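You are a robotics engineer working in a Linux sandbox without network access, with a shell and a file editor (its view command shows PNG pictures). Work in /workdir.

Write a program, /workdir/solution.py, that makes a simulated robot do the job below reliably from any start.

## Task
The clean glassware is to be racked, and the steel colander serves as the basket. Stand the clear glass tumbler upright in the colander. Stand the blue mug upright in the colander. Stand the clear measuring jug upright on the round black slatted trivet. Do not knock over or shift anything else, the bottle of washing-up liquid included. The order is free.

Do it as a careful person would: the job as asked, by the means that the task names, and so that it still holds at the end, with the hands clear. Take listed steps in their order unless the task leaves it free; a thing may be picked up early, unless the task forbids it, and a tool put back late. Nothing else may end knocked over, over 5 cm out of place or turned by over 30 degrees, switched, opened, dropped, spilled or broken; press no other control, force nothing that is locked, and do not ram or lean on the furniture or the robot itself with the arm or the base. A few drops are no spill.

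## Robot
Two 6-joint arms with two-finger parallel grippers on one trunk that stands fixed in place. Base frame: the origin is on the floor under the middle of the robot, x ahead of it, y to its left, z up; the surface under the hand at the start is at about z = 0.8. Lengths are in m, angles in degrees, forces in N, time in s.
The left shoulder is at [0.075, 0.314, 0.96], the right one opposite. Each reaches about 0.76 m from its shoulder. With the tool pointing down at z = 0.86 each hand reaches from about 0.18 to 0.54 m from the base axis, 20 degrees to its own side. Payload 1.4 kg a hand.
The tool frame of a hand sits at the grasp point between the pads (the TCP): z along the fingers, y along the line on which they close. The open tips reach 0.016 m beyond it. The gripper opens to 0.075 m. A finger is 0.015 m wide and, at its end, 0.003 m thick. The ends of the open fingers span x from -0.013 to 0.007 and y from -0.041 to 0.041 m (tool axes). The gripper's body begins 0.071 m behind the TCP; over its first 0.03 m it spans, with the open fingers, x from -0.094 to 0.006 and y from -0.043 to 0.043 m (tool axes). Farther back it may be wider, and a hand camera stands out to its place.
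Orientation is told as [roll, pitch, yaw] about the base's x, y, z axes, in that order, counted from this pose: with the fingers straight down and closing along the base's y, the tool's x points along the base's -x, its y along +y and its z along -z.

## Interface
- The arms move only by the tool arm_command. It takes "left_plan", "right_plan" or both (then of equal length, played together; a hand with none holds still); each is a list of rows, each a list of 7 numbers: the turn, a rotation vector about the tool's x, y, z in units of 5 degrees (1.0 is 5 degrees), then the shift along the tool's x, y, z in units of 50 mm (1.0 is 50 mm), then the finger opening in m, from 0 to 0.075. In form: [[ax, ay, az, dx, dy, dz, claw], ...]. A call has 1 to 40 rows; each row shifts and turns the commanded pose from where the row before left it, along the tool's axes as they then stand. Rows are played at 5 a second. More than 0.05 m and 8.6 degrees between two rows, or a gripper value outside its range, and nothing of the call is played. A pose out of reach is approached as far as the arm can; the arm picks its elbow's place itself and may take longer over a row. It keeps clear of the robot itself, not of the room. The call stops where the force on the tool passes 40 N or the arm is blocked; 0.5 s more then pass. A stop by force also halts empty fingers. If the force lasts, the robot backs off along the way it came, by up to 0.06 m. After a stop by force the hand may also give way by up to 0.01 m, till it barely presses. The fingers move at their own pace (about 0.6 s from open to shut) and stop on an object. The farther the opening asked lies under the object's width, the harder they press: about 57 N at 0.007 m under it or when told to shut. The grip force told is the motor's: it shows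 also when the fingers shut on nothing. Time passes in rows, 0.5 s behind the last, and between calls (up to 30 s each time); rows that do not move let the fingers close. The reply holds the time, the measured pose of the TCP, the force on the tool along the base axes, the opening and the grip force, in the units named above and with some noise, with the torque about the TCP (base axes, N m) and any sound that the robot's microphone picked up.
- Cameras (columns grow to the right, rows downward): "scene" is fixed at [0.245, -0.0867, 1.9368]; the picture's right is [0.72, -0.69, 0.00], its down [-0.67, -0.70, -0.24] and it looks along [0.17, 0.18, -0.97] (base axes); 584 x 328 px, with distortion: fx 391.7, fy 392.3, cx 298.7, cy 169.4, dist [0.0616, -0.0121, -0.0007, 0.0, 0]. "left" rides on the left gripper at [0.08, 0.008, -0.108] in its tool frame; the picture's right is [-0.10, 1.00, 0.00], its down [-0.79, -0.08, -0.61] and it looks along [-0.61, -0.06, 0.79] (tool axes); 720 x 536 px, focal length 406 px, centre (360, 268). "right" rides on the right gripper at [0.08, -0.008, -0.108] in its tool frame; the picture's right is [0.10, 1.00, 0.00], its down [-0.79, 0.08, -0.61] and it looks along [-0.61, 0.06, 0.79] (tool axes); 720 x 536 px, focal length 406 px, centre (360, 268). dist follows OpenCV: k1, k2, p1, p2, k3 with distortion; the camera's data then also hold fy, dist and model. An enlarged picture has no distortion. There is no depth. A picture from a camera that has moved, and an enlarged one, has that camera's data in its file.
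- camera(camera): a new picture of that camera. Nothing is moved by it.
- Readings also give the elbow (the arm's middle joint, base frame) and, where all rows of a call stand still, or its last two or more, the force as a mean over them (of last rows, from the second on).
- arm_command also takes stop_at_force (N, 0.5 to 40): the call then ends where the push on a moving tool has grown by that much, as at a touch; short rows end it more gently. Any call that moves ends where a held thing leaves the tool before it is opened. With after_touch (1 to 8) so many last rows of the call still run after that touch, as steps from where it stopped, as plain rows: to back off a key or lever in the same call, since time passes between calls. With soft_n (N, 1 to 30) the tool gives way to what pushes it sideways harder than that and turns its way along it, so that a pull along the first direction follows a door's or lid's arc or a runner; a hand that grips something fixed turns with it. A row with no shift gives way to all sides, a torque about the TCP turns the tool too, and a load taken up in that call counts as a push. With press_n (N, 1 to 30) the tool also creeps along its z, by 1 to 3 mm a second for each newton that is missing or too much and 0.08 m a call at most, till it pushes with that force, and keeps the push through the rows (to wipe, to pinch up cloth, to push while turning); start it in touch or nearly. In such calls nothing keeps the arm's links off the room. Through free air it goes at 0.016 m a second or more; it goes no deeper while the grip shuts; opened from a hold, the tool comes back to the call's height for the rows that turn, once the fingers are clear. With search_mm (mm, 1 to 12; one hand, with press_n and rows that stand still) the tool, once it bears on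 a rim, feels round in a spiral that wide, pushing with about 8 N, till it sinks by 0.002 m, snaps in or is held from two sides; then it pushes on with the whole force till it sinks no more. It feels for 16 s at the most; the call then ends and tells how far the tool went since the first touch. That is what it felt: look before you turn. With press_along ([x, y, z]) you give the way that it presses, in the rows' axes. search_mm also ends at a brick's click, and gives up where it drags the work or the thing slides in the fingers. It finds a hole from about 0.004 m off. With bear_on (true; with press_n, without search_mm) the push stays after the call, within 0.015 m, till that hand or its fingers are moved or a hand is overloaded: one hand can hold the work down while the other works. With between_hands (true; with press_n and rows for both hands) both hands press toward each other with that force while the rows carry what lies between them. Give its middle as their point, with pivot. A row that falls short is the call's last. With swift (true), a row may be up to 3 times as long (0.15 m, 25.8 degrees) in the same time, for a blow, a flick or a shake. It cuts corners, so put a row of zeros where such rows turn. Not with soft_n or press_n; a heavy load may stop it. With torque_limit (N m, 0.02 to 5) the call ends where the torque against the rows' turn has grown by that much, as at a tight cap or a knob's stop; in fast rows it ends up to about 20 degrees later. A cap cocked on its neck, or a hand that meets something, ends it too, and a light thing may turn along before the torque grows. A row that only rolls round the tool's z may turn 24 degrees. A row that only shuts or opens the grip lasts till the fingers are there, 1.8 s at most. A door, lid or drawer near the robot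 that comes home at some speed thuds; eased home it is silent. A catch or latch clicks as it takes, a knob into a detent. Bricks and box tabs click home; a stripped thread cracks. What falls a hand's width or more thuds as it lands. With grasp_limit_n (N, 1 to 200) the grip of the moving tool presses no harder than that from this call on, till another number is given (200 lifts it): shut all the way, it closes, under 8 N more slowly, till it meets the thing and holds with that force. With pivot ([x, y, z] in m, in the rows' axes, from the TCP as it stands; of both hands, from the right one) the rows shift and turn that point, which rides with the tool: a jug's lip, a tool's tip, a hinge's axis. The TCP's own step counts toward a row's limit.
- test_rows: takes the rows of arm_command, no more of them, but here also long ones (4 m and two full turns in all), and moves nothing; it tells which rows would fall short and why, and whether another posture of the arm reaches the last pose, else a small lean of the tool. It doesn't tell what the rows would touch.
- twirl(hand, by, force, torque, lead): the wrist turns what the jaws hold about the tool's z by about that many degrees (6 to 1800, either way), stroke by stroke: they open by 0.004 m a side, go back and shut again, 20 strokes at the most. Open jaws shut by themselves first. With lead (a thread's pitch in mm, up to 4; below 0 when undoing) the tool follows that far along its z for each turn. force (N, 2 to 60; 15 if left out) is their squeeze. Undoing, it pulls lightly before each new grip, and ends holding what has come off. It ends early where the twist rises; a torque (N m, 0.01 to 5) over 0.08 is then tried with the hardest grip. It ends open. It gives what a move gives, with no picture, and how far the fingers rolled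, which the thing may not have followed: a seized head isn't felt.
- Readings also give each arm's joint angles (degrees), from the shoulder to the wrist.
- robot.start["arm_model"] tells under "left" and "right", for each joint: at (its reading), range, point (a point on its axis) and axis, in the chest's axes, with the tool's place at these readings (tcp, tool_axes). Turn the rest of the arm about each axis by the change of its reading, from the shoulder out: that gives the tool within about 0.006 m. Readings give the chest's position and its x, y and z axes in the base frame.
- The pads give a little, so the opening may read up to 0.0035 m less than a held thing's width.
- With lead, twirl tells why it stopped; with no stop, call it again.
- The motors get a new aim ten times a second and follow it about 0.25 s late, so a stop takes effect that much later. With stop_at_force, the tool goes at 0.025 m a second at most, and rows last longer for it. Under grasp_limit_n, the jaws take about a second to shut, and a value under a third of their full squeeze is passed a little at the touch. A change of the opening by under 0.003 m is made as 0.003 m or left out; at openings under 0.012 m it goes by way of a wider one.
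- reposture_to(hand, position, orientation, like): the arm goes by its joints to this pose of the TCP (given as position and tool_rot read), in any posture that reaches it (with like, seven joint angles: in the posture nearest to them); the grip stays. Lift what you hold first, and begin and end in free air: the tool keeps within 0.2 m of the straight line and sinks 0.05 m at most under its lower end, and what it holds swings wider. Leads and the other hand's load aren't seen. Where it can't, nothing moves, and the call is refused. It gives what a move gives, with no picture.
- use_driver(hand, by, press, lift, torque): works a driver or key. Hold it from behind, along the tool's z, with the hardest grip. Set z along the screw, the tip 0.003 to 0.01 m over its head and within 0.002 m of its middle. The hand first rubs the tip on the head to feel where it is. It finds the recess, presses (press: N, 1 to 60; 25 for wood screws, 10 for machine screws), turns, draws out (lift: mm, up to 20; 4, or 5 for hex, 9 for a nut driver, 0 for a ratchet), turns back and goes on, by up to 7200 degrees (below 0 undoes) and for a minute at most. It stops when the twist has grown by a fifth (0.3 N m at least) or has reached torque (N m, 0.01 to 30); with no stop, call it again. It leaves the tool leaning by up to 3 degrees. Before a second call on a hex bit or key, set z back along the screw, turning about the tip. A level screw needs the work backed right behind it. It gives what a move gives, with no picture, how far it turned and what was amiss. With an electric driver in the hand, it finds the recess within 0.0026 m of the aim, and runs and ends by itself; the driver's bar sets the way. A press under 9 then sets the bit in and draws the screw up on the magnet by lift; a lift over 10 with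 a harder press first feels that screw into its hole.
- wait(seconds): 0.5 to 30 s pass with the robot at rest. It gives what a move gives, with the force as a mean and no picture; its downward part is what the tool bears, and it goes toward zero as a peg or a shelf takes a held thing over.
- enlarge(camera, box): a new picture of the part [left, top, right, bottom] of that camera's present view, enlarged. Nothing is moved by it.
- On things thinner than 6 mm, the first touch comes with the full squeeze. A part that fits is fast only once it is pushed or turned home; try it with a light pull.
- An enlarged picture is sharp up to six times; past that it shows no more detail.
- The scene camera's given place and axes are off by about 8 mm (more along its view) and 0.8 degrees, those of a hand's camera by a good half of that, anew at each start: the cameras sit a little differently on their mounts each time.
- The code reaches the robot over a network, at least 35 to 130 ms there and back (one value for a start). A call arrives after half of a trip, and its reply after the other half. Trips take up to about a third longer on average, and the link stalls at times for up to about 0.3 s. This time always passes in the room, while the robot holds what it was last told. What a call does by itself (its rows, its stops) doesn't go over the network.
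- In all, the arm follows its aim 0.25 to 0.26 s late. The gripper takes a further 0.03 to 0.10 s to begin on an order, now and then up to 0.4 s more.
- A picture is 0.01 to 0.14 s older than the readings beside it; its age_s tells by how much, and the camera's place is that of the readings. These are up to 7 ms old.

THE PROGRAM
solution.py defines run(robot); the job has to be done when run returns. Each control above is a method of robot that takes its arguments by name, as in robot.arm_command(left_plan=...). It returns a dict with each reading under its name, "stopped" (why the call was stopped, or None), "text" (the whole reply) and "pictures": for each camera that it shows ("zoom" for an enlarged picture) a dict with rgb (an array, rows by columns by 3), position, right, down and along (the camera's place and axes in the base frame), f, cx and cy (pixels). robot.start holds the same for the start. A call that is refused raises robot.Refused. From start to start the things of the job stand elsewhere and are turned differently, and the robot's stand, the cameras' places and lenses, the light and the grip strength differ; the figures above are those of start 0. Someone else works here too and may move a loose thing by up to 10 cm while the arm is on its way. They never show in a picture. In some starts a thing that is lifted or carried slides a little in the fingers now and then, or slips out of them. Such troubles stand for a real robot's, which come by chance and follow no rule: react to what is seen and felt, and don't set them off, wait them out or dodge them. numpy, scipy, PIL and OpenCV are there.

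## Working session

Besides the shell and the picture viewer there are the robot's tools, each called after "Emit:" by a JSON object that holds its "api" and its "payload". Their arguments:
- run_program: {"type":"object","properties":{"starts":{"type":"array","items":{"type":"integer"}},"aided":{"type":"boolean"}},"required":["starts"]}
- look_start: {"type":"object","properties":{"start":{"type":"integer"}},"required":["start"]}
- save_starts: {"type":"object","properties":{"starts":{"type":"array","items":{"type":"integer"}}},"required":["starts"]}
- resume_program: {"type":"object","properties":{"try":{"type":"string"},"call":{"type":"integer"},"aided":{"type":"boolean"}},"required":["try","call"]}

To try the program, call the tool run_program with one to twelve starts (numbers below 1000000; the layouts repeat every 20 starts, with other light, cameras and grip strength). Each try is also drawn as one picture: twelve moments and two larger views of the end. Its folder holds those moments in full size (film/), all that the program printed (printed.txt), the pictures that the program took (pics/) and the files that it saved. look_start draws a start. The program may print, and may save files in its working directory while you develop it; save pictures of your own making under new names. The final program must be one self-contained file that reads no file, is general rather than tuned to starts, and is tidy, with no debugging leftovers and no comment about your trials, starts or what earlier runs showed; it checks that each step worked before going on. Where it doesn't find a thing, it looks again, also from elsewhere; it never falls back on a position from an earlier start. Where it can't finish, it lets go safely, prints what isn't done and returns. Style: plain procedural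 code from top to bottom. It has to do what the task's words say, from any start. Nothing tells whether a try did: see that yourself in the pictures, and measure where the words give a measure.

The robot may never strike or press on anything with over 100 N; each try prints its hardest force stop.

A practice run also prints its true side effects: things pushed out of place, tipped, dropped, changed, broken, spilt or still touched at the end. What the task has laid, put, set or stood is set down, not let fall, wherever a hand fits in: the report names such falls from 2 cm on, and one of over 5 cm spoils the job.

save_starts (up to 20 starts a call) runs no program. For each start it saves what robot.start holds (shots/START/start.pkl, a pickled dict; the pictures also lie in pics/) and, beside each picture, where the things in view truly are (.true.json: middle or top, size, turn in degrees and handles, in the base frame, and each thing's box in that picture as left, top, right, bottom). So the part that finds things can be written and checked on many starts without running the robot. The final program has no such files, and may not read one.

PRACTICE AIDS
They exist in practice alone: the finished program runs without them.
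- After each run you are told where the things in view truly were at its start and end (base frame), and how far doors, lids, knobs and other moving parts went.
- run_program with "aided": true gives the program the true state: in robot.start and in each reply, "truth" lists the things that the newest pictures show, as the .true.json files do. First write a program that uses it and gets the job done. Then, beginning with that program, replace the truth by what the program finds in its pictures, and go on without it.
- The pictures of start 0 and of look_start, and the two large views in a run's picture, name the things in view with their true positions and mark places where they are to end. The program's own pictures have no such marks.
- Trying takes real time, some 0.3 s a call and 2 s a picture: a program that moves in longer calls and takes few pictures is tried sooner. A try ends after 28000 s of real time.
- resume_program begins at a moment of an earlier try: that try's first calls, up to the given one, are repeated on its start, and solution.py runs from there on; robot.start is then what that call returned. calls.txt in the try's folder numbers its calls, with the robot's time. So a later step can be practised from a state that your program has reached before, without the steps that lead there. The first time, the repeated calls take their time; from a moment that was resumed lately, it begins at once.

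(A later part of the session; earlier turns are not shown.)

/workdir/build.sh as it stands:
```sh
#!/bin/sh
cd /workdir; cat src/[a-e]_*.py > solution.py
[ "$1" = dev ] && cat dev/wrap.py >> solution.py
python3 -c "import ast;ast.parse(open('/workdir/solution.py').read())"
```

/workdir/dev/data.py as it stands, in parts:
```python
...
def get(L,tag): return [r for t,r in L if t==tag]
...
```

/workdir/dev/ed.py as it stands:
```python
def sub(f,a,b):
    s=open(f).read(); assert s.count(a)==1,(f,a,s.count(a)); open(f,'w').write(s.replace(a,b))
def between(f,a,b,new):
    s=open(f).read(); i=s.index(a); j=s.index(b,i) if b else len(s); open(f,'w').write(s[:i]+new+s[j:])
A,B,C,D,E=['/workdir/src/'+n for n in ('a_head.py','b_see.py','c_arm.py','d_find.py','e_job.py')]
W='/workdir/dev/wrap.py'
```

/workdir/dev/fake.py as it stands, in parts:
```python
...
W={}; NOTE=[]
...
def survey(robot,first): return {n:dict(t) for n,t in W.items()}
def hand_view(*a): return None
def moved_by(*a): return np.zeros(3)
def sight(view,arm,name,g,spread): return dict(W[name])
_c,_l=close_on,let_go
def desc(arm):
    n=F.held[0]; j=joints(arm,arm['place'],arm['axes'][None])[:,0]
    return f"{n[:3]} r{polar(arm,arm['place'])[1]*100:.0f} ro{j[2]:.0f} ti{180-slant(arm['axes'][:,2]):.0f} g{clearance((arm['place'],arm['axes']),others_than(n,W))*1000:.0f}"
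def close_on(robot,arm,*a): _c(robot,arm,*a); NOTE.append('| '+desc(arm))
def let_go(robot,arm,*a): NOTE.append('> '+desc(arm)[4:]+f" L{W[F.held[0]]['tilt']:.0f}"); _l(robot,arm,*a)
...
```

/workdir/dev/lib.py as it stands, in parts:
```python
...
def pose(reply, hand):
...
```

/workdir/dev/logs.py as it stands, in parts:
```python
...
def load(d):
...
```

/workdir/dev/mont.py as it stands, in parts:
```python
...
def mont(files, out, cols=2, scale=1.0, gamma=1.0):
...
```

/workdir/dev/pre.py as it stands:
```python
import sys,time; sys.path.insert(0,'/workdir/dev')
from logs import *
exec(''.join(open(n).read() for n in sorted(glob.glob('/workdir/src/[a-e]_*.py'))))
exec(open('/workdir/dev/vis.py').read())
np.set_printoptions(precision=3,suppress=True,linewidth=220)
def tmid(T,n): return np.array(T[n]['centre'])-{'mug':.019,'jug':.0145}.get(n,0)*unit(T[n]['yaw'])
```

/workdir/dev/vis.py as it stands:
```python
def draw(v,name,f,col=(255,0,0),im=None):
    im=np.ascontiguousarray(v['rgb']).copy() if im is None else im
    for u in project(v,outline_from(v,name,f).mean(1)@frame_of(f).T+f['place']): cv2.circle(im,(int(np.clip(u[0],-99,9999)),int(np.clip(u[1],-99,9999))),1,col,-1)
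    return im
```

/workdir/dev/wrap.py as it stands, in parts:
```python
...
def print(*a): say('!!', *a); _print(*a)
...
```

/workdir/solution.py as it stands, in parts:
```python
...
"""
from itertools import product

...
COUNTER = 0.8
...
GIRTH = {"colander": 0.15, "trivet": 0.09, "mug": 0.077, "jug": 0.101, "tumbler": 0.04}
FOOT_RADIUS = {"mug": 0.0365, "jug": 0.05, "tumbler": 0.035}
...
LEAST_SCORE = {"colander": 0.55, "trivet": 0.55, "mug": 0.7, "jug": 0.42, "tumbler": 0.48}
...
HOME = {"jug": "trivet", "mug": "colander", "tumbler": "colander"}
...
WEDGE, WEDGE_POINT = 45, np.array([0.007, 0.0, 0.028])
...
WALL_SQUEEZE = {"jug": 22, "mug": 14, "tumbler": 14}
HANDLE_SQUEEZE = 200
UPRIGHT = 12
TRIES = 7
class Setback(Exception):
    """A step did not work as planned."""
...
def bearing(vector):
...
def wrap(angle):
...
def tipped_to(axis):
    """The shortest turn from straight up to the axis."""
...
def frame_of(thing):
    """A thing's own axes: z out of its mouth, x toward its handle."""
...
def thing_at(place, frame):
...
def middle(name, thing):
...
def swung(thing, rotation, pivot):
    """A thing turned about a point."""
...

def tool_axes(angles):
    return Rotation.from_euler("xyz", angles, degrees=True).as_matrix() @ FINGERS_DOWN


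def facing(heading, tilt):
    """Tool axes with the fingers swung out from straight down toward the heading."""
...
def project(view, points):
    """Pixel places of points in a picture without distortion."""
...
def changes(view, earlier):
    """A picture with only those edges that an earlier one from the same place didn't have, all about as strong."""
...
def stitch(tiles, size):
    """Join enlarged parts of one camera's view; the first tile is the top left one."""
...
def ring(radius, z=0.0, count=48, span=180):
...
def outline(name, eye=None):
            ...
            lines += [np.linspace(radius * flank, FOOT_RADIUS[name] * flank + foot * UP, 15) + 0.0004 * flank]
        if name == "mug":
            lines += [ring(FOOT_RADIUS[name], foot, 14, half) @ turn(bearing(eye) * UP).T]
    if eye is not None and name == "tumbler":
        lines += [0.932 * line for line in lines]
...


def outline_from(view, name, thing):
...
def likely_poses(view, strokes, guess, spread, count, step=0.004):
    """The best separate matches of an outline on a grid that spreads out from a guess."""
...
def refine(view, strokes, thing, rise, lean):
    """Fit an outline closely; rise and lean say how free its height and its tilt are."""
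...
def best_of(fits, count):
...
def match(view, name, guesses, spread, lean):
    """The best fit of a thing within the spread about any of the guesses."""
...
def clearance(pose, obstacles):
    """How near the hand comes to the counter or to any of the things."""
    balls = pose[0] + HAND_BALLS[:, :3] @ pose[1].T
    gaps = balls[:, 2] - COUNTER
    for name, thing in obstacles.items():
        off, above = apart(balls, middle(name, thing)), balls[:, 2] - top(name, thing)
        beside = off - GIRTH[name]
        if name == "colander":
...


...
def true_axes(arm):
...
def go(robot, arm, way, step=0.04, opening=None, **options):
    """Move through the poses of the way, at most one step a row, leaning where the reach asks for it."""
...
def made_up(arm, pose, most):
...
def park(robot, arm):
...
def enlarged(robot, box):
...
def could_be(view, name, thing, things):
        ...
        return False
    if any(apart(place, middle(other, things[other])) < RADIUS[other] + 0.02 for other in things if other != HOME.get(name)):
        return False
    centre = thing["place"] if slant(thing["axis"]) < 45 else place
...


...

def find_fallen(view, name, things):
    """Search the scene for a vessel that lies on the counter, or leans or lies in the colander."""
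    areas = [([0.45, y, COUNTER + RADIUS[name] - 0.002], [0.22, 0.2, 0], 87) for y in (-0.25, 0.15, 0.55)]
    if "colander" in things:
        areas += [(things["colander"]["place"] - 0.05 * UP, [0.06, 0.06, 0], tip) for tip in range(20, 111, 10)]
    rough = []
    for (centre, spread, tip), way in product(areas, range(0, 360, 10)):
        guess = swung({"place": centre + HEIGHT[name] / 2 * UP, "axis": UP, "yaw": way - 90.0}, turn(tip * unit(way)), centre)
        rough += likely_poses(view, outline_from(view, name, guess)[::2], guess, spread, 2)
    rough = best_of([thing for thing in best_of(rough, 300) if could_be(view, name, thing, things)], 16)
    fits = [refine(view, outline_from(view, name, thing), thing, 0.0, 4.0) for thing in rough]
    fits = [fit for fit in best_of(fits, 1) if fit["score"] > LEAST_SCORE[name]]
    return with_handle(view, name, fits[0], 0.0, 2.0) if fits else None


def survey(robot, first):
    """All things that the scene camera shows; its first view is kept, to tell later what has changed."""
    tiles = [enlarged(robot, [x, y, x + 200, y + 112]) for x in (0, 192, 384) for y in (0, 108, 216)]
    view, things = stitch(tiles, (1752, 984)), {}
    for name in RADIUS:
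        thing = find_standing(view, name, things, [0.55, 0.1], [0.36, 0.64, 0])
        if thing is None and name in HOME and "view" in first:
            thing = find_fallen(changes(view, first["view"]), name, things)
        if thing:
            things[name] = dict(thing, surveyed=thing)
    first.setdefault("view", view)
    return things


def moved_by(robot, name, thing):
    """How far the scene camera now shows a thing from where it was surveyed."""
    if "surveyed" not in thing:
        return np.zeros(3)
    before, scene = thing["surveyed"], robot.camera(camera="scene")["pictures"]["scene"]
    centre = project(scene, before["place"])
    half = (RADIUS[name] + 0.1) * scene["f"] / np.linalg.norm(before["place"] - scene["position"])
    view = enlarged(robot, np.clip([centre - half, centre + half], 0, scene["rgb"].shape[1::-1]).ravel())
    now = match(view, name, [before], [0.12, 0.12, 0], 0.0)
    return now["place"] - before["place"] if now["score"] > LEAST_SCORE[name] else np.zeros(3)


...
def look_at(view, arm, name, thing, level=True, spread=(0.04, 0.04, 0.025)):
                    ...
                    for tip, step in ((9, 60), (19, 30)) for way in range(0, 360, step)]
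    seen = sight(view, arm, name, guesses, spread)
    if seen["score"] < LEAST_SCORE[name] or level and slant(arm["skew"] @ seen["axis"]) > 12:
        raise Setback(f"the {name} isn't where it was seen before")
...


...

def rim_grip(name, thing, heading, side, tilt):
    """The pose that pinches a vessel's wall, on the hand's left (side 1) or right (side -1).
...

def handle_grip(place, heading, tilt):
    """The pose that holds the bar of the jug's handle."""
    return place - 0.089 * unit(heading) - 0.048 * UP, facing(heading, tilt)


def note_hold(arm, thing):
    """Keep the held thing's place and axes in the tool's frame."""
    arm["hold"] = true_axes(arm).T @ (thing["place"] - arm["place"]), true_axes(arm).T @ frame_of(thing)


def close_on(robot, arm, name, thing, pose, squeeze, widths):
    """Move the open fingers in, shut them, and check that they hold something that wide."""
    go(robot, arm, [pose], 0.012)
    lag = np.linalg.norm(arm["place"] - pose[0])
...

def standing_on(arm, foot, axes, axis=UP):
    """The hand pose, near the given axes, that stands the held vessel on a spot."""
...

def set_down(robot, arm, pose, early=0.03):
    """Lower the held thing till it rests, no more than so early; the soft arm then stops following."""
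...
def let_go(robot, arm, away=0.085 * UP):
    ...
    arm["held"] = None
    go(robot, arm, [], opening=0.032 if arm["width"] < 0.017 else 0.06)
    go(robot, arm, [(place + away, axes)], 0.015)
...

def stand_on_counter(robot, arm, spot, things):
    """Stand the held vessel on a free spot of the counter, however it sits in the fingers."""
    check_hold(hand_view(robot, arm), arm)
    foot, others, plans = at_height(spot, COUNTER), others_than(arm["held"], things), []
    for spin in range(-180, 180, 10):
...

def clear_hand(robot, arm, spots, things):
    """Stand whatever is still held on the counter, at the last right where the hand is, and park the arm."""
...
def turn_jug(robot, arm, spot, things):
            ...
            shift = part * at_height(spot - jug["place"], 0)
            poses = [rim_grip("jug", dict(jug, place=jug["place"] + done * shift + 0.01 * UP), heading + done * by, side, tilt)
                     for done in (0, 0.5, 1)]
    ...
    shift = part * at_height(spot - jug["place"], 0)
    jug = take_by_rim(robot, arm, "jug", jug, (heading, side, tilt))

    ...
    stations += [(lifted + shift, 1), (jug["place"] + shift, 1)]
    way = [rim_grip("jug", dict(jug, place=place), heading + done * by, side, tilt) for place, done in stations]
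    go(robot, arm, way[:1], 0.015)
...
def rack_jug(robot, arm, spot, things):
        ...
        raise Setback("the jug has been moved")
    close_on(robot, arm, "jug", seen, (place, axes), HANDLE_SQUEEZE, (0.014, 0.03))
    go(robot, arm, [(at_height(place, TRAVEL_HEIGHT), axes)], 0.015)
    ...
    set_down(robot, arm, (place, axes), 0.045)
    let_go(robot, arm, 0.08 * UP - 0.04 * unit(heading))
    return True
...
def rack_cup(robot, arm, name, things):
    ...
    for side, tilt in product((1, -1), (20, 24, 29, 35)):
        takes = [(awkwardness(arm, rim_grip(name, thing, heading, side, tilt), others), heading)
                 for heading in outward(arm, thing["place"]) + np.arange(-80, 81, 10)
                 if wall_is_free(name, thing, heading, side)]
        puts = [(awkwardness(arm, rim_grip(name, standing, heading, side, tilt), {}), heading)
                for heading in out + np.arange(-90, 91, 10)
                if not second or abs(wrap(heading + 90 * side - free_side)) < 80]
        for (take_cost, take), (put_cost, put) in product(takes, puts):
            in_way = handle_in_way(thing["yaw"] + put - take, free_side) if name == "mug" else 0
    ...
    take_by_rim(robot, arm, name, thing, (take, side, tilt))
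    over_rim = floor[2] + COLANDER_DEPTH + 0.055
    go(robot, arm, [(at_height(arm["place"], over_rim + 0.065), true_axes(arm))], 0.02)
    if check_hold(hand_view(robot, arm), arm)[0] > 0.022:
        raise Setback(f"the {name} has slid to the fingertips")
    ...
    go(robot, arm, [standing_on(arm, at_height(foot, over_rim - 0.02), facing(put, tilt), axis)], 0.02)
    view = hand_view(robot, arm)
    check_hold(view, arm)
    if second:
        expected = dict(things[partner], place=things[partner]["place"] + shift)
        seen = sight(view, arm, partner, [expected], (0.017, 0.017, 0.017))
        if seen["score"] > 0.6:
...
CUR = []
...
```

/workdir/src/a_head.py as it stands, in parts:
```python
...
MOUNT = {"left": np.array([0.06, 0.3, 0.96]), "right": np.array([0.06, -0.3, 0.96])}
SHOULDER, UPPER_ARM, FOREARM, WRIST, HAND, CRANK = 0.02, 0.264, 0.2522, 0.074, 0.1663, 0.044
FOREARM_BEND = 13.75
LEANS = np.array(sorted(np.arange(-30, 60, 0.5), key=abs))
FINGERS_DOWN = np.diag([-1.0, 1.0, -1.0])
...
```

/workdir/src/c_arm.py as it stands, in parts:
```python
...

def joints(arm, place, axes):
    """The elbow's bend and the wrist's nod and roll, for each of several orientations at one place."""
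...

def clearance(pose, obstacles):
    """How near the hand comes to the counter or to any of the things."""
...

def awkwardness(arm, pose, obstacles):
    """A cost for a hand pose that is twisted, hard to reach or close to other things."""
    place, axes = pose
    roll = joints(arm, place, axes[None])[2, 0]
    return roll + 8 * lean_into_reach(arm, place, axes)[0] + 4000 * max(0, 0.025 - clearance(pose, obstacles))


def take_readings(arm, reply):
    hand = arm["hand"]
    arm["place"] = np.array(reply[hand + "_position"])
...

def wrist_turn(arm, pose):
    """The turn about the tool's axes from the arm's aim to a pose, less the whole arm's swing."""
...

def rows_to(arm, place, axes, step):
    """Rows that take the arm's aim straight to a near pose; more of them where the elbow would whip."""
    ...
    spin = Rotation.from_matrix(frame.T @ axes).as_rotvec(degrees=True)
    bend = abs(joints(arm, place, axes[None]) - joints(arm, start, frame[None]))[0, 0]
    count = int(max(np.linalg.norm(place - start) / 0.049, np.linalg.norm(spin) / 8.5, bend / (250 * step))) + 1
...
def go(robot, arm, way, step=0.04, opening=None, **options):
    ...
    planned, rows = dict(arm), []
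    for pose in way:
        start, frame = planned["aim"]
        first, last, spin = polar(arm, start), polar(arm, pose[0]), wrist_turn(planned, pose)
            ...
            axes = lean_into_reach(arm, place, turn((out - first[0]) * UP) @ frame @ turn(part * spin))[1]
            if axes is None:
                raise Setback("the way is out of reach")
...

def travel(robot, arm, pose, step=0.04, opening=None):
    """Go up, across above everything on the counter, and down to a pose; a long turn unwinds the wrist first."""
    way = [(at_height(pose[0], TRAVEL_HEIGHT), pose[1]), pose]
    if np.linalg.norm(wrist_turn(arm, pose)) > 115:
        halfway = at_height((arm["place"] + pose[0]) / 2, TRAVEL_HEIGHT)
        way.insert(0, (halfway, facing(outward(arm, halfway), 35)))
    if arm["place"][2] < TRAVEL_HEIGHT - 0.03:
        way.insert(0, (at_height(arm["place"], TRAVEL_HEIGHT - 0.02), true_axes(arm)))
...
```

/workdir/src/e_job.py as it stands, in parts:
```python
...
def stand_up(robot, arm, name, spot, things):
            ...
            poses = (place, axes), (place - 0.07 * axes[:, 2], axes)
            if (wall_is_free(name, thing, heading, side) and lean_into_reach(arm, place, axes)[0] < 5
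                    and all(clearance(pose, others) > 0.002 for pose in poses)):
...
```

View /tmp/a.png

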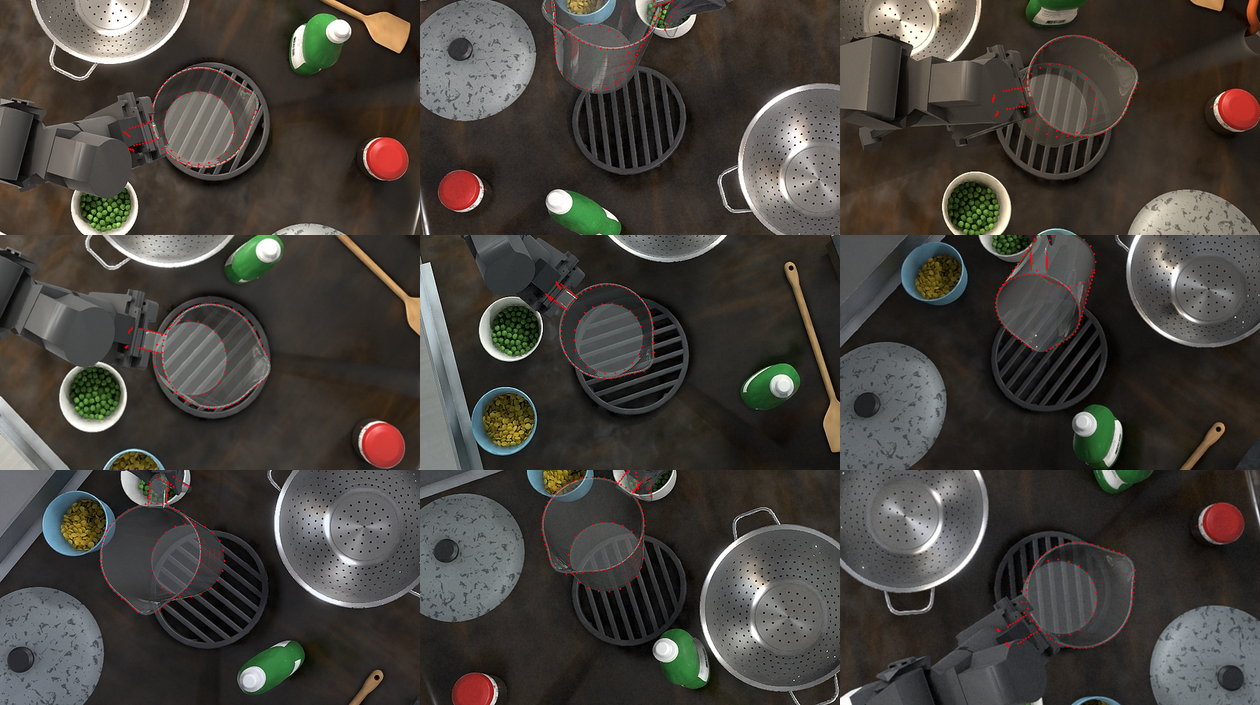

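```bash
cd /workdir && cp -r src /tmp/src_v2 && cat > /tmp/e.py <<'EOF'
exec(open('/workdir/dev/ed.py').read())
sub(A,'''SHOULDER, UPPER_ARM, FOREARM, WRIST, HAND, CRANK = 0.02, 0.264, 0.2522, 0.074, 0.1663, 0.044
FOREARM_BEND = 13.75
LEANS = np.array(sorted(np.arange(-30, 60, 0.5), key=abs))''','''SHOULDER, UPPER_ARM, FOREARM, WRIST = 0.02, 0.264, 0.2522, 0.074
FOREARM_BEND, WRIST_TO_TCP = 13.75, np.array([0.044, 0.0, 0.1663])
LEANS = np.array(sorted(np.arange(-50, 90, 0.5), key=abs))''')
between(C,'def joints(','def clearance(','''def wrist_angles(arm, place, axes):
    """How far the fingers are swung inward, swung aside and rolled at a pose."""
    base = outward(arm, place - axes @ WRIST_TO_TCP)
    return Rotation.from_matrix(turn(-base * UP) @ axes @ FINGERS_DOWN).as_euler("YXZ", degrees=True)


def joints(arm, place, axes):
    """The elbow's bend and the wrist's nod, for one orientation or several at one place."""
    wrist, along = place - axes @ WRIST_TO_TCP - MOUNT[arm["hand"]], axes[..., 2]
    radius = np.hypot(wrist[..., 0], wrist[..., 1])
    pitch = np.arctan2((along * wrist)[..., :2].sum(-1) / radius, along[..., 2]) % (2 * np.pi)
    ahead, high = radius - SHOULDER - WRIST * np.sin(pitch), wrist[..., 2] - WRIST * np.cos(pitch)
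    stretch = (ahead ** 2 + high ** 2 - UPPER_ARM ** 2 - FOREARM ** 2) / (2 * UPPER_ARM * FOREARM)
    elbow = np.arccos(np.clip(stretch, -1, 1))
    shoulder = np.arctan2(ahead, high) - np.arctan2(FOREARM * np.sin(elbow), UPPER_ARM + FOREARM * np.cos(elbow))
    return np.degrees([elbow, pitch - shoulder - elbow])


def lean_into_reach(arm, place, angles):
    """The least swing of the fingers, outward or inward, that brings a place into reach, and the tool's axes then."""
    axes = Rotation.from_euler("YXZ", angles - LEANS[:, None] * [1, 0, 0], degrees=True).as_matrix() @ FINGERS_DOWN
    aside = np.degrees(np.arcsin(np.clip(axes[0, 1] @ WRIST_TO_TCP / apart(place, MOUNT[arm["hand"]]), -1, 1)))
    axes = turn((outward(arm, place) - aside) * UP) @ axes
    elbow, nod = joints(arm, place, axes)
    good = np.flatnonzero((elbow > 18) & (elbow < 159) & (abs(nod - FOREARM_BEND) < 85))
    if not len(good) or abs(angles[1]) > 84 or abs(angles[2]) > 116:
        return np.inf, None
    return abs(LEANS[good[0]]), axes[good[0]]


''')
between(C,'def awkwardness(','def take_readings(','''def awkwardness(arm, pose, obstacles):
    """A cost for a hand pose that is twisted, hard to reach or close to other things."""
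    angles = wrist_angles(arm, *pose)
    twist = max(abs(angles[2]), 1.4 * abs(angles[1]))
    lean = lean_into_reach(arm, pose[0], angles)[0]
    return twist + 10 * max(0, twist - 100) + 8 * lean + 4000 * max(0, 0.025 - clearance(pose, obstacles))


''')
between(C,'def wrist_turn(','def rows_to(','')
sub(C,'abs(joints(arm, place, axes[None]) - joints(arm, start, frame[None]))[0, 0]','abs(joints(arm, place, axes) - joints(arm, start, frame))[0]')
between(C,'''    for pose in way:
        start, frame = planned["aim"]''','''            if axes is None:''','''    for goal, frame in way:
        start, angles = planned["aim"][0], wrist_angles(arm, *planned["aim"])
        spin = wrist_angles(arm, goal, arm["skew"] @ frame) - angles
        length = max(np.linalg.norm(goal - start), 0.005 * np.linalg.norm(spin))
        for part in np.linspace(0, 1, int(length / step) + 2)[1:]:
            out, distance, height = (1 - part) * polar(arm, start) + part * polar(arm, goal)
            place = at_height(MOUNT[arm["hand"]] + distance * unit(out), height)
            axes = lean_into_reach(arm, place, angles + part * spin)[1]
''')
between(C,'def travel(','''    if arm["place"][2] < TRAVEL''','''def travel(robot, arm, pose, step=0.04, opening=None):
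    """Go up, across above everything on the counter, and down to a pose."""
    way = [(at_height(pose[0], TRAVEL_HEIGHT), pose[1]), pose]
''')
sub(E,'lean_into_reach(arm, place, axes)[0] < 5','lean_into_reach(arm, place, wrist_angles(arm, place, axes))[0] < 5')
EOF
python3 /tmp/e.py; python3 dev/fake.py 0 6 | cut -c1-260; cat > /tmp/t.py <<'EOF'
exec(open('/workdir/dev/pre.py').read())
col={'colander':dict(place=np.array([.5,.05,.925]),axis=UP)}
for name,hand,spots in (('mug','left',[(.34,.48),(.45,.4),(.55,.4),(.42,.25)]),('jug','right',[(.39,-.14),(.45,-.24),(.36,-.25)])):
  arm={'hand':hand}
  for s in spots:
    row=[]
    for way in range(0,360,30):
        ax=turn(88*unit(way+90))@UP; thing=dict(place=np.array([*s,.8+RADIUS[name]-.002])+HEIGHT[name]/2*ax,axis=ax,yaw=way-90); P=[]
        for side,tilt,heading in product((1,-1),range(-20,81,10),range(0,360,15)):
            if not wall_is_free(name,thing,heading,side): continue
            p,a=rim_grip(name,thing,heading,side,tilt); poses=(p,a),(p-.07*a[:,2],a)
            if all(clearance(q,col)>.002 for q in poses) and lean_into_reach(arm,p,wrist_angles(arm,p,a))[0]<5:
                P.append((max(awkwardness(arm,q,col) for q in poses)+abs(tilt-22)+slant(-a[:,2]),tilt,slant(-a[:,2])))
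        row.append('%4.0f/%3d/%2.0f'%min(P) if P else '     --    ')
    print(name,s,*row)
EOF
python3 /tmp/t.py
```

```text
mug (0.34, 0.48)  110/ 80/17   97/ 80/ 8  107/ 80/ 8  131/ 80/ 8  156/ 80/17  183/ 80/17  290/-20/74  398/ 70/89  303/-20/78  183/ 60/51  157/ 60/51  132/ 80/31
mug (0.45, 0.4)  169/ 80/17  150/ 80/ 8  123/ 80/ 8  150/ 80/ 8  176/ 80/17  204/-20/78  213/-20/78  215/-20/78  239/ 50/66  173/ 80/17  145/ 80/17  119/ 80/17
mug (0.55, 0.4)      --          --      199/ 80/60  169/ 80/ 8  187/ 80/ 8  197/-20/78  186/-20/78  191/-20/78  211/ 60/76  174/ 80/17  147/ 80/31  210/ 80/45
mug (0.42, 0.25)  100/ 80/ 8  116/ 80/ 8  141/ 80/ 8  167/ 80/17  214/ 50/66  272/-20/74  273/-20/78  270/-20/74  332/ 70/75      --          --          --    
jug (0.39, -0.14)      --          --          --          --      298/ 60/89  185/ 40/79  234/-20/74      --      218/-10/83  175/ 40/70  182/ 70/61  205/ 80/60
jug (0.45, -0.24)      --      298/ 80/45      --          --      208/ 80/60  189/ 20/83  220/-20/83  212/-20/74  176/ 30/74  176/ 60/63  187/ 50/66  202/ 80/60
jug (0.36, -0.25)  347/ 80/60  213/ 80/45  252/ 80/45  191/ 80/60  159/ 50/56  175/ 30/67  358/ 50/89  252/-20/78  166/ 30/67  180/ 70/61  186/ 50/66  194/ 70/61Traceback (most recent call last):
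  File "/workdir/dev/fake.py", line 52, in <module>
    run(F); print(k,f'{F.t:.0f}s cpu {time.process_time()-t0:.1f}',*NOTE)
    ~~~^^^
  File "<string>", line 356, in run
  File "<string>", line 325, in work_on
  File "<string>", line 215, in rack_jug
  File "<string>", line 191, in turn_jug
  File "<string>", line 63, in take_by_rim
  File "/workdir/dev/fake.py", line 35, in close_on
    def close_on(robot,arm,*a): _c(robot,arm,*a); NOTE.append('| '+desc(arm))
                                                                   ~~~~^^^^^
  File "/workdir/dev/fake.py", line 34, in desc
    return f"{n[:3]} r{polar(arm,arm['place'])[1]*100:.0f} ro{j[2]:.0f} ti{180-slant(arm['axes'][:,2]):.0f} g{clearance((arm['place'],arm['axes']),others_than(n,W))*1000:.0f}"
                                                              ~^^^
IndexError: index 2 is out of bounds for axis 0 with size 2
```

```bash
cd /workdir && sed -i "s/j=joints(arm,arm\['place'\],arm\['axes'\]\[None\])\[:,0\]/j=abs(wrist_angles(arm,arm['place'],arm['axes']))/" dev/fake.py; python3 dev/fake.py 0 4 | cut -c1-230; cat runs/014_start76/pics/420_zoom.json 2>/dev/null | head -c 600; cat >> dev/pre.py <<'EOF'
import json
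def filepic(f):
    j=json.load(open(f[:-4]+'.json')); j={k:(np.array(v) if isinstance(v,list) else v) for k,v in j.items()}
    return dict(j,rgb=cv2.imread(f)[...,::-1].copy())
EOF
ls runs/014_start76/pics | grep zoom.png | tail -12 | tr '\n' ' '; ls runs/014_start69/pics | grep png | tail -14 | tr '\n' ' '; ls runs/014_start76/pics | head -12 | tr '\n' ' '
```

```text
0 173s cpu 2.0 | jug r42 ro82 ti12 g61 > r32 ro55 ti12 g71 L0 | jug r29 ro21 ti40 g83 > r60 ro0 ti40 g29 L0 | mug r30 ro14 ti20 g53 > r47 ro6 ti20 g7 L0 | tum r49 ro4 ti20 g47 > r42 ro0 ti18 g-11 L3
1 172s cpu 2.6 | jug r39 ro64 ti12 g94 > r31 ro18 ti12 g94 L0 | jug r26 ro22 ti40 g83 > r58 ro0 ti40 g71 L0 | mug r28 ro17 ti20 g27 > r38 ro13 ti20 g13 L0 | tum r36 ro5 ti20 g47 > r34 ro2 ti18 g-11 L3
2 182s cpu 2.5 | jug r44 ro54 ti12 g45 > r35 ro54 ti12 g48 L0 | jug r32 ro19 ti40 g83 > r59 ro15 ti40 g23 L0 | mug r39 ro70 ti20 g3 > r54 ro2 ti20 g25 L0 | tum r41 ro5 ti20 g47 > r49 ro2 ti18 g-11 L3
3 177s cpu 2.3 | jug r40 ro55 ti12 g61 > r33 ro27 ti12 g94 L0 | jug r28 ro21 ti46 g83 > r63 ro14 ti46 g31 L0 | mug r34 ro26 ti20 g42 > r53 ro2 ti20 g25 L0 | tum r46 ro4 ti20 g47 > r47 ro1 ti18 g-11 L3
379_zoom.png 380_zoom.png 395_zoom.png 410_zoom.png 411_zoom.png 412_zoom.png 413_zoom.png 414_zoom.png 415_zoom.png 416_zoom.png 417_zoom.png 419_zoom.png 115_zoom.png 116_zoom.png 117_zoom.png 118_zoom.png 119_zoom.png 121_zoom.png 122_zoom.png 123_zoom.png 124_zoom.png 125_zoom.png 126_zoom.png 127_zoom.png 128_zoom.png 131_left.png 000_left.json 000_left.png 000_right.json 000_right.png 000_scene.json 000_scene.png 004_zoom.json 004_zoom.png 005_zoom.json 005_zoom.png 006_zoom.json 006_zoom.png 
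```

```bash
cd /workdir && cat runs/014_start76/pics/419_zoom.json | tr -d ' \n' | head -c 500; python3 - <<'EOF'
exec(open('/workdir/dev/pre.py').read())
mont([f'runs/014_start76/pics/{n}_zoom.png' for n in (417,419)]+['runs/014_start76/pics/368_left.png','runs/014_start69/pics/131_left.png'],'/tmp/a.png',2,0.8)
EOF
```

```text
{"position":[0.5704,0.1628,1.9056],"right":[-0.8716,0.4902,0.0],"down":[0.4861,0.8643,-0.1295],"along":[-0.0635,-0.1128,-0.9916],"f":1163.5,"cx":-240.5,"cy":-133.7,"age_s":0.018}
```

View /tmp/a.png

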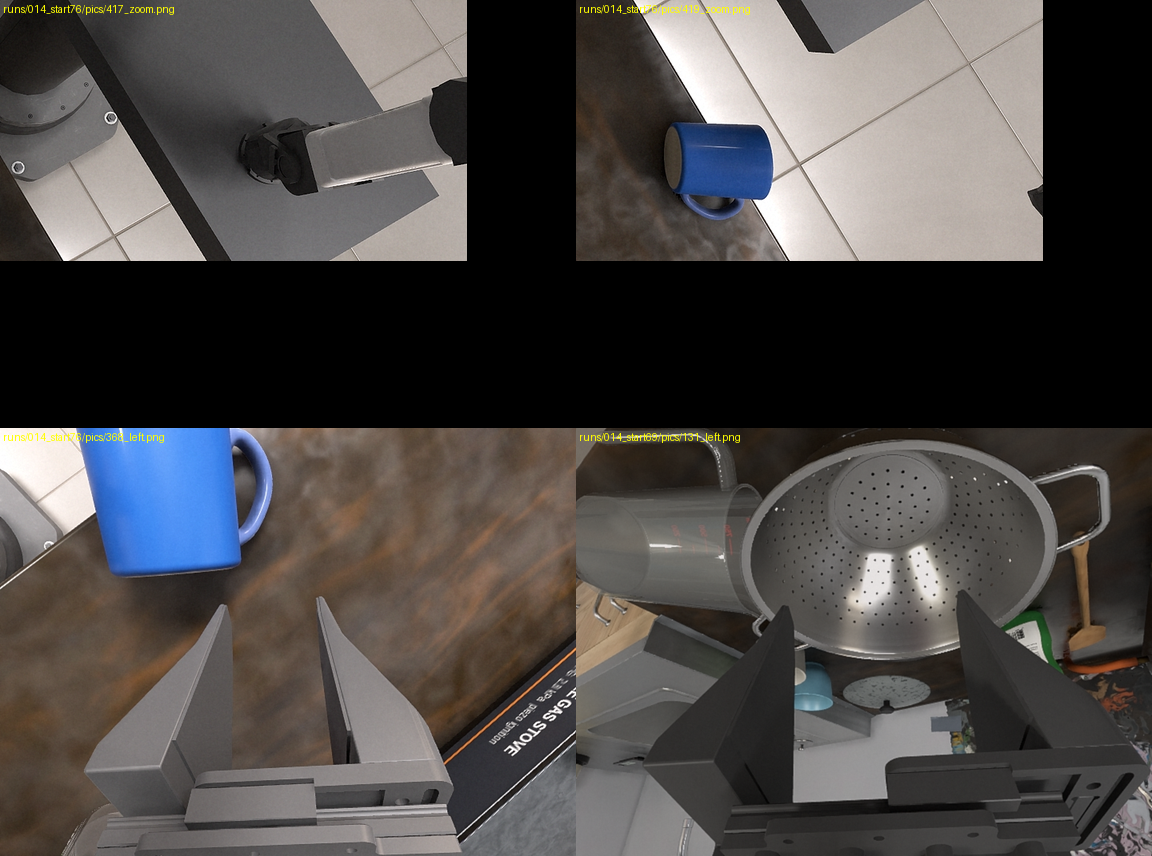

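```bash
cd /workdir && cat > /tmp/e.py <<'EOF'
exec(open('/workdir/dev/ed.py').read())
sub(A,'from itertools','from functools import partial\nfrom itertools')
sub(A,'''def tool_axes(''','''def upended(name, thing):
    """A vessel with its mouth where its foot was."""
    return swung(thing, turn(180 * frame_of(thing)[:, 0]), middle(name, thing))


def tool_axes(''')
sub(B,'''        if name == "mug":
            lines += [ring(FOOT_RADIUS[name], foot, 14, half) @ turn(bearing(eye) * UP).T]
''','''        if name == "mug":  # it hides the far half of an end that faces away
            to_eye = turn(bearing(eye) * UP).T
            lines += [ring(FOOT_RADIUS[name], foot, 14, half) @ to_eye]
            if eye[2] < 0:
                lines[0] = ring(radius, 0, 24, half) @ to_eye
            if eye[2] < -HEIGHT[name]:
                lines[-1] = ring(0.033, -HEIGHT[name], 38)
''')
sub(C,'''    """How near the hand comes to the counter or to any of the things."""''','''    """How near the hand comes to the counter, to the robot's trunk or to any of the things."""''')
sub(C,'gaps = balls[:, 2] - COUNTER','gaps = np.minimum(balls[:, 2] - COUNTER, np.maximum(balls[:, 0] - 0.14, balls[:, 2] - 1.0))')
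sub(C,'beside = off - GIRTH[name]','beside = off - (GIRTH[name] if slant(thing["axis"]) < 45 else max(GIRTH[name], 0.65 * HEIGHT[name]))')

between(D,'def find_fallen(','def sight(','''def find_fallen(view, name, things):
    """Search the scene for a vessel that may also lie on the counter, or lean or lie in the colander."""
    areas = [([0.47, y, COUNTER + RADIUS[name] - 0.003], [0.27, 0.22, 0], 87) for y in (-0.25, 0.17, 0.59)]
    if "colander" in things and name != "jug":
        areas += [(things["colander"]["place"] - 0.05 * UP, [0.06, 0.06, 0], tip) for tip in range(10, 111, 10)]
    rough, handle_sides = [], (-27, -153) if name == "jug" else (0,)
    for (centre, spread, tip), way, side in product(areas, range(0, 360, 10), handle_sides):
        upright = {"place": centre + HEIGHT[name] / 2 * UP, "axis": UP, "yaw": way + side}
        guess = swung(upright, turn(tip * unit(way)), centre)
        rough += likely_poses(view, outline_from(view, name, guess)[::2], guess, spread, 2, 0.005)
    rough = best_of([thing for thing in best_of(rough, 300) if could_be(view, name, thing, things)], 20)
    rough += [things[name]] if name in things else []
    fits = [refine(view, outline_from(view, name, thing), thing, 0.0, 4.0) for thing in rough]
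    fits = [fit for fit in best_of(fits, 1) if fit["score"] > LEAST_SCORE["jug"] and slant(fit["axis"]) > UPRIGHT]
    return with_handle(view, name, fits[0], 0.0, 2.0) if fits else None


def survey(robot, first):
    """All things that the scene camera shows; its first edges are kept, to tell later what has changed."""
    tiles = [enlarged(robot, [x, y, x + 200, y + 112]) for x in (0, 192, 384) for y in (0, 108, 216)]
    view, things = stitch(tiles, (1752, 984)), {}
    for name in RADIUS:
        thing = find_standing(view, name, things, [0.55, 0.1], [0.36, 0.64, 0])
        if thing:
            things[name] = dict(thing, surveyed=thing)
        if first and name in HOME and (not thing or thing["score"] < 1.4 * LEAST_SCORE[name]):
            thing = find_fallen(changes(view, first["edges"]), name, things)
            if thing:
                things[name] = thing
    first.setdefault("edges", view["edges"])
    return things


def scene_around(robot, place, reach):
    """An enlarged part of the scene camera's view."""
    scene = robot.camera(camera="scene")["pictures"]["scene"]
    half = reach * scene["f"] / np.linalg.norm(place - scene["position"])
    centre = np.clip(project(scene, place), half, np.array(scene["rgb"].shape[1::-1]) - half)
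    return enlarged(robot, [*(centre - half), *(centre + half)])


def moved_by(robot, name, thing):
    """How far the scene camera now shows a thing from where it was surveyed."""
    if "surveyed" not in thing:
        return np.zeros(3)
    before = thing["surveyed"]
    now = match(scene_around(robot, before["place"], RADIUS[name] + 0.1), name, [before], [0.12, 0.12, 0], 0.0)
    return now["place"] - before["place"] if now["score"] > LEAST_SCORE[name] else np.zeros(3)


''')
sub(D,'''    if any(apart(place, middle(other, things[other])) < RADIUS[other] + 0.02 for other in things if other != HOME.get(name)):
        return False''','''    for other in things.keys() - {name, HOME.get(name)}:
        if apart(place, middle(other, things[other])) < RADIUS[other] + 0.02:
            return False''')
sub(D,'''    seen = sight(view, arm, name, guesses, spread)
    if seen["score"] < LEAST''','''    if slant(thing["axis"]) > 60:
        guesses += [upended(name, guess) for guess in guesses]
    seen = sight(view, arm, name, guesses, spread)
    if seen["score"] < LEAST''')

sub(E,'''def rim_grip(name, thing, heading, side, tilt):''','''def rim_grip(name, heading, side, tilt, thing):''')
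between(E,'def handle_grip(','def note_hold(','''def handle_grip(place, heading, tilt):
    """The pose that holds the bar of a standing jug's handle from behind."""
    return place - 0.089 * unit(heading) - 0.06 * UP, facing(heading, tilt)


def loop_grip(approach, side, jug):
    """The pose that holds the bar of a lying jug's handle, with one finger between it and the wall."""
    along, closing = np.roll(unit(approach), 1), np.array([side, 0.0, 0.0])
    axes = frame_of(jug) @ np.column_stack([np.cross(closing, along), closing, along])
    return jug["place"] + frame_of(jug) @ [0.094, 0, -0.06] - 0.009 * axes[:, 2], axes


''')
between(E,'def close_on(','def standing_on(','''def close_on(robot, arm, name, thing, pose, part):
    """Move the open fingers in, shut them, and check that they hold something as wide as that part."""
    go(robot, arm, [pose], 0.012)
    lag = np.linalg.norm(arm["place"] - pose[0])
    if lag > 0.024:
        raise Setback("the fingers met something on their way in")
    if lag > 0.005:
        go(robot, arm, [made_up(arm, pose, 0.01)], 0.008)
    opening = arm["opening"]
    go(robot, arm, [], opening=0.0, grasp_limit_n=WALL_SQUEEZE[name] if part == "wall" else HANDLE_SQUEEZE)
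    if not WIDTHS[part][0] < arm["width"] < WIDTHS[part][1]:
        go(robot, arm, [], opening=opening)
        go(robot, arm, [(pose[0] - 0.04 * pose[1][:, 2], pose[1])], 0.015)
        raise Setback("the fingers got no proper hold")
    arm["held"], arm["part"] = name, part
    note_hold(arm, thing)


def take(robot, arm, name, thing, grip, part="wall"):
    """Take a vessel at the pose grip(vessel), once two close looks agree on its place. Returns it as last seen."""
    planned, level = thing["place"], slant(thing["axis"]) < 0.01
    place, axes = grip(thing)
    back = -(0.03 + RADIUS[name]) * axes[:, 2]
    travel(robot, arm, (place + 1.6 * back, axes), opening=0.04 if part == "wall" else 0.03)
    thing = look_at(hand_view(robot, arm), arm, name, thing, level)
    for _ in range(4):
        before = thing["place"]
        if apart(before, planned) > 0.045:
            break
        place, axes = grip(thing)
        go(robot, arm, [(place + back, axes)], 0.025)
        thing = look_at(hand_view(robot, arm), arm, name, thing, level, (0.04, 0.04, 0.013))
        if apart(thing["place"], before) < 0.006:
            close_on(robot, arm, name, thing, grip(thing), part)
            return thing
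    raise Setback(f"the {name} has been moved")


def check_hold(robot, arm):
    """See how the held vessel sits in the fingers now. Returns how far it has slid down and swung.

    The hand's camera sees a vessel that is held by its wall. Of one held by its handle, the
    scene camera tells the swing.
    """
    name, (offset, frame), axes, hand = arm["held"], arm["hold"], true_axes(arm), arm["place"]
    if arm["width"] < 0.002:
        raise Setback(f"the {name} has slipped out")
    before = thing_at(hand + axes @ offset, axes @ frame)
    lower = dict(before, place=before["place"] - 0.018 * UP)
    if arm["part"] == "wall":
        guesses = [swung(lower, turn(swing * axes[:, 1]), hand) for swing in range(-18, 19, 6)]
        seen = sight(hand_view(robot, arm), arm, name, guesses, (0.017, 0.017, 0.029))
    else:
        guesses = [swung(lower, turn(swing * axes[:, 1]), hand) for swing in range(-12, 67, 4)]
        fit = match(scene_around(robot, middle(name, before), 0.15), name, guesses, (0.029, 0.029, 0.025), 2.0)
        seen = swung(dict(before, score=fit["score"]), turn(np.degrees(np.cross(before["axis"], fit["axis"]))), hand)
    if seen["score"] < 0.35:
        return 0.0, 0.0
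    note_hold(arm, seen)
    return offset @ frame[:, 2] - (seen["place"] - hand) @ seen["axis"], slant((axes @ frame).T @ seen["axis"])


''')
sub(A,'''UPRIGHT = 12''','''# The openings that go with a hold on each part; the bar is the handle's, taken across its thin side.
WIDTHS = {"wall": (0.002, 0.017), "handle": (0.014, 0.03), "bar": (0.004, 0.024)}
UPRIGHT = 12''')
sub(E,'''def set_down(''','''def handiest_stand(arm, foot, axes, spins, obstacles):
    """The best such pose among some spins about the vertical; if the hand needs it, the vessel leans a little."""
    plans = []
    for spin, lean in product(spins, (0, 8, 16, 24)):
        upright = standing_on(arm, foot, turn(spin * UP) @ axes)[1]
        pose = standing_on(arm, foot, upright, turn(lean * unit(bearing(upright[:, 2]) + 90)) @ UP)
        plans.append((awkwardness(arm, pose, obstacles) + 0.4 * abs(spin) + 4 * lean, spin, lean, pose))
    return min(plans)[3]


def set_down(''')
sub(E,'opening=0.032 if arm["width"] < 0.017 else 0.06','opening=0.06 if arm["part"] == "handle" else 0.032')
between(E,'def stand_on_counter(','def clear_hand(','''def free_spot(name, spot, others):
    """A place on the counter, at or beside the spot, that keeps a vessel off the other things."""
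    places = at_height(spot, COUNTER) + np.array([[0, 0, 0], [0, 0.05, 0], [0, -0.05, 0], [0, 0.1, 0], [0, 0.15, 0]])
    room = np.full(len(places), 0.03)
    for other, thing in others.items():
        room = np.minimum(room, apart(places, middle(other, thing)) - RADIUS[other] - RADIUS[name])
    return places[room.argmax()]


def stand_on_counter(robot, arm, spot, things):
    """Stand the held vessel on the counter at about the spot, however it sits in the fingers."""
    check_hold(robot, arm)
    others = others_than(arm["held"], things)
    foot = free_spot(arm["held"], spot, others)
    place, axes = handiest_stand(arm, foot, true_axes(arm), range(-180, 180, 10), others)
    travel(robot, arm, (place + 0.08 * UP, axes), 0.025)
    check_hold(robot, arm)
    place, axes = handiest_stand(arm, foot, axes, [0], others)
    set_down(robot, arm, (place, axes), 0.05)
    let_go(robot, arm, 0.06 * UP - 0.03 * axes[:, 2] if arm["part"] == "wall" else -0.07 * axes[:, 2])


def stand_up(robot, arm, name, spot, things):
    """Take a vessel that has tipped over by its wall, or the jug by its handle, and stand it on the counter."""
    others, plans = others_than(name, things), []
    thing = look_at(view_from_above(robot, arm, middle(name, things[name])), arm, name, things[name], False)
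    grips = [(partial(rim_grip, name, heading, side, tilt), "wall", abs(tilt - WEDGE / 2))
             for heading, side, tilt in product(range(0, 360, 15), (1, -1), range(-20, 61, 10))
             if wall_is_free(name, thing, heading, side)]
    if name == "jug":
        grips += [(partial(loop_grip, approach + skew, side), "bar", abs(skew) - 100)
                  for approach, skew, side in product((0, 180), range(-40, 41, 10), (1, -1))]
    standing = {"place": at_height(spot, COUNTER + HEIGHT[name]), "axis": UP}
    for grip, part, cost in grips:
        place, axes = grip(thing)
        poses = (place + 0.006 * UP, axes), (place - 0.07 * axes[:, 2], axes)
        if min(clearance(pose, others) for pose in poses) > (-0.01 if part == "bar" else 0.003):
            if lean_into_reach(arm, place, wrist_angles(arm, place, axes))[0] < 5:
                cost += slant(-axes[:, 2]) + max(awkwardness(arm, pose, others) for pose in poses)
                stood = [turn(spin * UP) @ tipped_to(thing["axis"]).T for spin in range(0, 360, 30)]
                cost += min(awkwardness(arm, (standing["place"] + by @ (place - thing["place"]), by @ axes), others)
                            for by in stood)
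                plans.append((cost, len(plans), grip, part))
    if not plans:
        raise Setback(f"the {name} lies where the hand can't get at it")
    take(robot, arm, name, thing, *min(plans)[2:])
    go(robot, arm, [(at_height(arm["place"], TRAVEL_HEIGHT - 0.02), true_axes(arm))], 0.02)
    stand_on_counter(robot, arm, spot, things)


''')
sub(E,'''rim_grip("jug", dict(jug, place=jug["place"] + done * shift + 0.01 * UP), heading + done * by, side, tilt)''','''rim_grip("jug", heading + done * by, side, tilt, dict(jug, place=jug["place"] + done * shift + 0.01 * UP))''')
sub(E,'take_by_rim(robot, arm, "jug", jug, (heading, side, tilt))','take(robot, arm, "jug", jug, partial(rim_grip, "jug", heading, side, tilt))')
sub(E,'rim_grip("jug", dict(jug, place=place), heading + done * by, side, tilt)','rim_grip("jug", heading + done * by, side, tilt, dict(jug, place=place))')
sub(E,'''    check_hold(hand_view(robot, arm), arm)
    set_down(robot, arm, standing_on(arm, jug''','''    check_hold(robot, arm)
    set_down(robot, arm, standing_on(arm, jug''')
between(E,'''    close_on(robot, arm, "jug", seen''','''    let_go(robot, arm, 0.08''','''    close_on(robot, arm, "jug", seen, (place, axes), "handle")
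    go(robot, arm, [(at_height(place, TRAVEL_HEIGHT - 0.02), axes)], 0.015)

    # The hand's and the scene camera's views of the jug differ about as their views of the trivet do.
    # The jug lands a little short, since the arm springs forward as the trivet takes the weight.
    foot = trivet["place"] + seen["place"] - jug["place"] - 0.008 * unit(heading)
    place, axes = standing_on(arm, foot, facing(heading, tilt))
    go(robot, arm, [(at_height(place - 0.02 * unit(heading), TRAVEL_HEIGHT - 0.03), axes)], 0.02)
    foot = foot + moved_by(robot, "trivet", trivet)
    if check_hold(robot, arm)[1] > 28:
        raise Setback("the jug has swung in the fingers")
    set_down(robot, arm, handiest_stand(arm, foot, axes, [0], others), 0.05)
''')
sub(E,'rim_grip(name, thing, heading, side, tilt), others), heading)','rim_grip(name, heading, side, tilt, thing), others), heading)')
sub(E,'rim_grip(name, standing, heading, side, tilt), {})','rim_grip(name, heading, side, tilt, standing), {})')
between(E,'''        for (take_cost, take), (put''','''    over_rim =''','''        for (pick_cost, pick), (put_cost, put) in product(picks, puts):
            in_way = handle_in_way(thing["yaw"] + put - pick, free_side) if name == "mug" else 0
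            plans.append((pick_cost + 2 * put_cost + in_way + 4 * tilt, side, tilt, pick, put))
    _, side, tilt, pick, put = min(plans)

    take(robot, arm, name, thing, partial(rim_grip, name, pick, side, tilt))
''')
sub(E,'takes = [','picks = [')
sub(E,'if check_hold(hand_view(robot, arm), arm)[0]','if check_hold(robot, arm)[0]')
sub(E,'''    view = hand_view(robot, arm)
    check_hold(view, arm)
''','''    check_hold(robot, arm)
''')
sub(E,'seen = sight(view, arm, partner','seen = sight(hand_view(robot, arm), arm, partner')
sub('/workdir/dev/fake.py','def hand_view(*a): return None','def hand_view(*a): return None\ndef scene_around(*a): return None\ndef match(v,name,*a): return dict(W[name])')
EOF
python3 /tmp/e.py && python3 dev/fake.py 0 3 | cut -c1-230
cat > dev/x3.py <<'EOF'

# staging: lay vessels on their sides after the first survey, then go on with the job
_survey, _job = survey, _run
STAGE = ('tumbler', 'mug', 'jug')
def survey(robot, first):
    if first: return _survey(robot, first)
    arms = sys._getframe(1).f_locals['arms']; spots = sys._getframe(1).f_locals['spots']
    rng = np.random.default_rng(int(abs(robot.start['left_position'][0]) * 1e4 + robot.start['pictures']['scene']['f'] * 10))
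    for name in STAGE:
        for _ in range(3):
            things = _survey(robot, first); CUR[:] = [name]
            arm = arms[name == 'jug']; t = things[name]; others = others_than(name, things); spots.setdefault(name, middle(name, t))
            way = rng.uniform(-60, 80) if name == 'jug' else rng.uniform(30, 170)
            tip = turn(58 * unit(way + 90)); edge = at_height(t['place'], COUNTER) + FOOT_RADIUS[name] * unit(way)
            shift = 0.012 * UP - (0.11 if name == 'jug' else 0.04) * unit(way); plans = []
            for heading, side, tilt, spin in product(range(-120, 121, 15), (1, -1), (0, 20, 40), range(-90, 91, 30)):
                if wall_is_free(name, t, heading, side):
                    p, a = rim_grip(name, heading + spin, side, tilt, t); end = edge + shift + tip @ (p - edge), tip @ a
                    down = abs(wrap(t['yaw'] + spin - way)) < 60 and name != 'tumbler'
                    plans.append((awkwardness(arm, rim_grip(name, heading, side, tilt, t), others) + awkwardness(arm, end, others) + 300 * down, len(plans), heading, side, tilt, end))
            _, _, heading, side, tilt, end = min(plans)
            try:
                seen = take(robot, arm, name, t, partial(rim_grip, name, heading, side, tilt)); d = seen['place'] - t['place']
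                go(robot, arm, [(arm['place'] + 0.035 * UP, true_axes(arm)), (end[0] + d + 0.025 * UP, end[1]), (end[0] + d, end[1])], 0.02)
                let_go(robot, arm, 0.06 * tip @ UP); park(robot, arm); say('staged', name, way); break
            except Setback as e:
                print('staging', e); clear_hand(robot, arm, spots, things)
    return _survey(robot, first)
EOF
./build.sh dev; cat dev/x3.py >> solution.py
```

```text
0 172s cpu 2.8 | jug r42 ro82 ti12 g61 > r32 ro55 ti12 g71 L0 | jug r29 ro21 ti40 g55 > r60 ro0 ti40 g29 L0 | mug r30 ro14 ti20 g53 > r47 ro6 ti20 g7 L0 | tum r49 ro4 ti20 g47 > r42 ro0 ti18 g-11 L3
1 172s cpu 2.5 | jug r39 ro64 ti12 g94 > r31 ro18 ti12 g94 L0 | jug r26 ro22 ti40 g37 > r58 ro0 ti40 g71 L0 | mug r28 ro17 ti20 g27 > r38 ro13 ti20 g13 L0 | tum r36 ro5 ti20 g47 > r34 ro2 ti18 g-11 L3
2 182s cpu 2.5 | jug r44 ro54 ti12 g45 > r35 ro54 ti12 g48 L0 | jug r32 ro19 ti40 g71 > r59 ro21 ti40 g31 L0 | mug r39 ro70 ti20 g3 > r54 ro2 ti20 g25 L0 | tum r41 ro5 ti20 g47 > r49 ro2 ti18 g-11 L3
```

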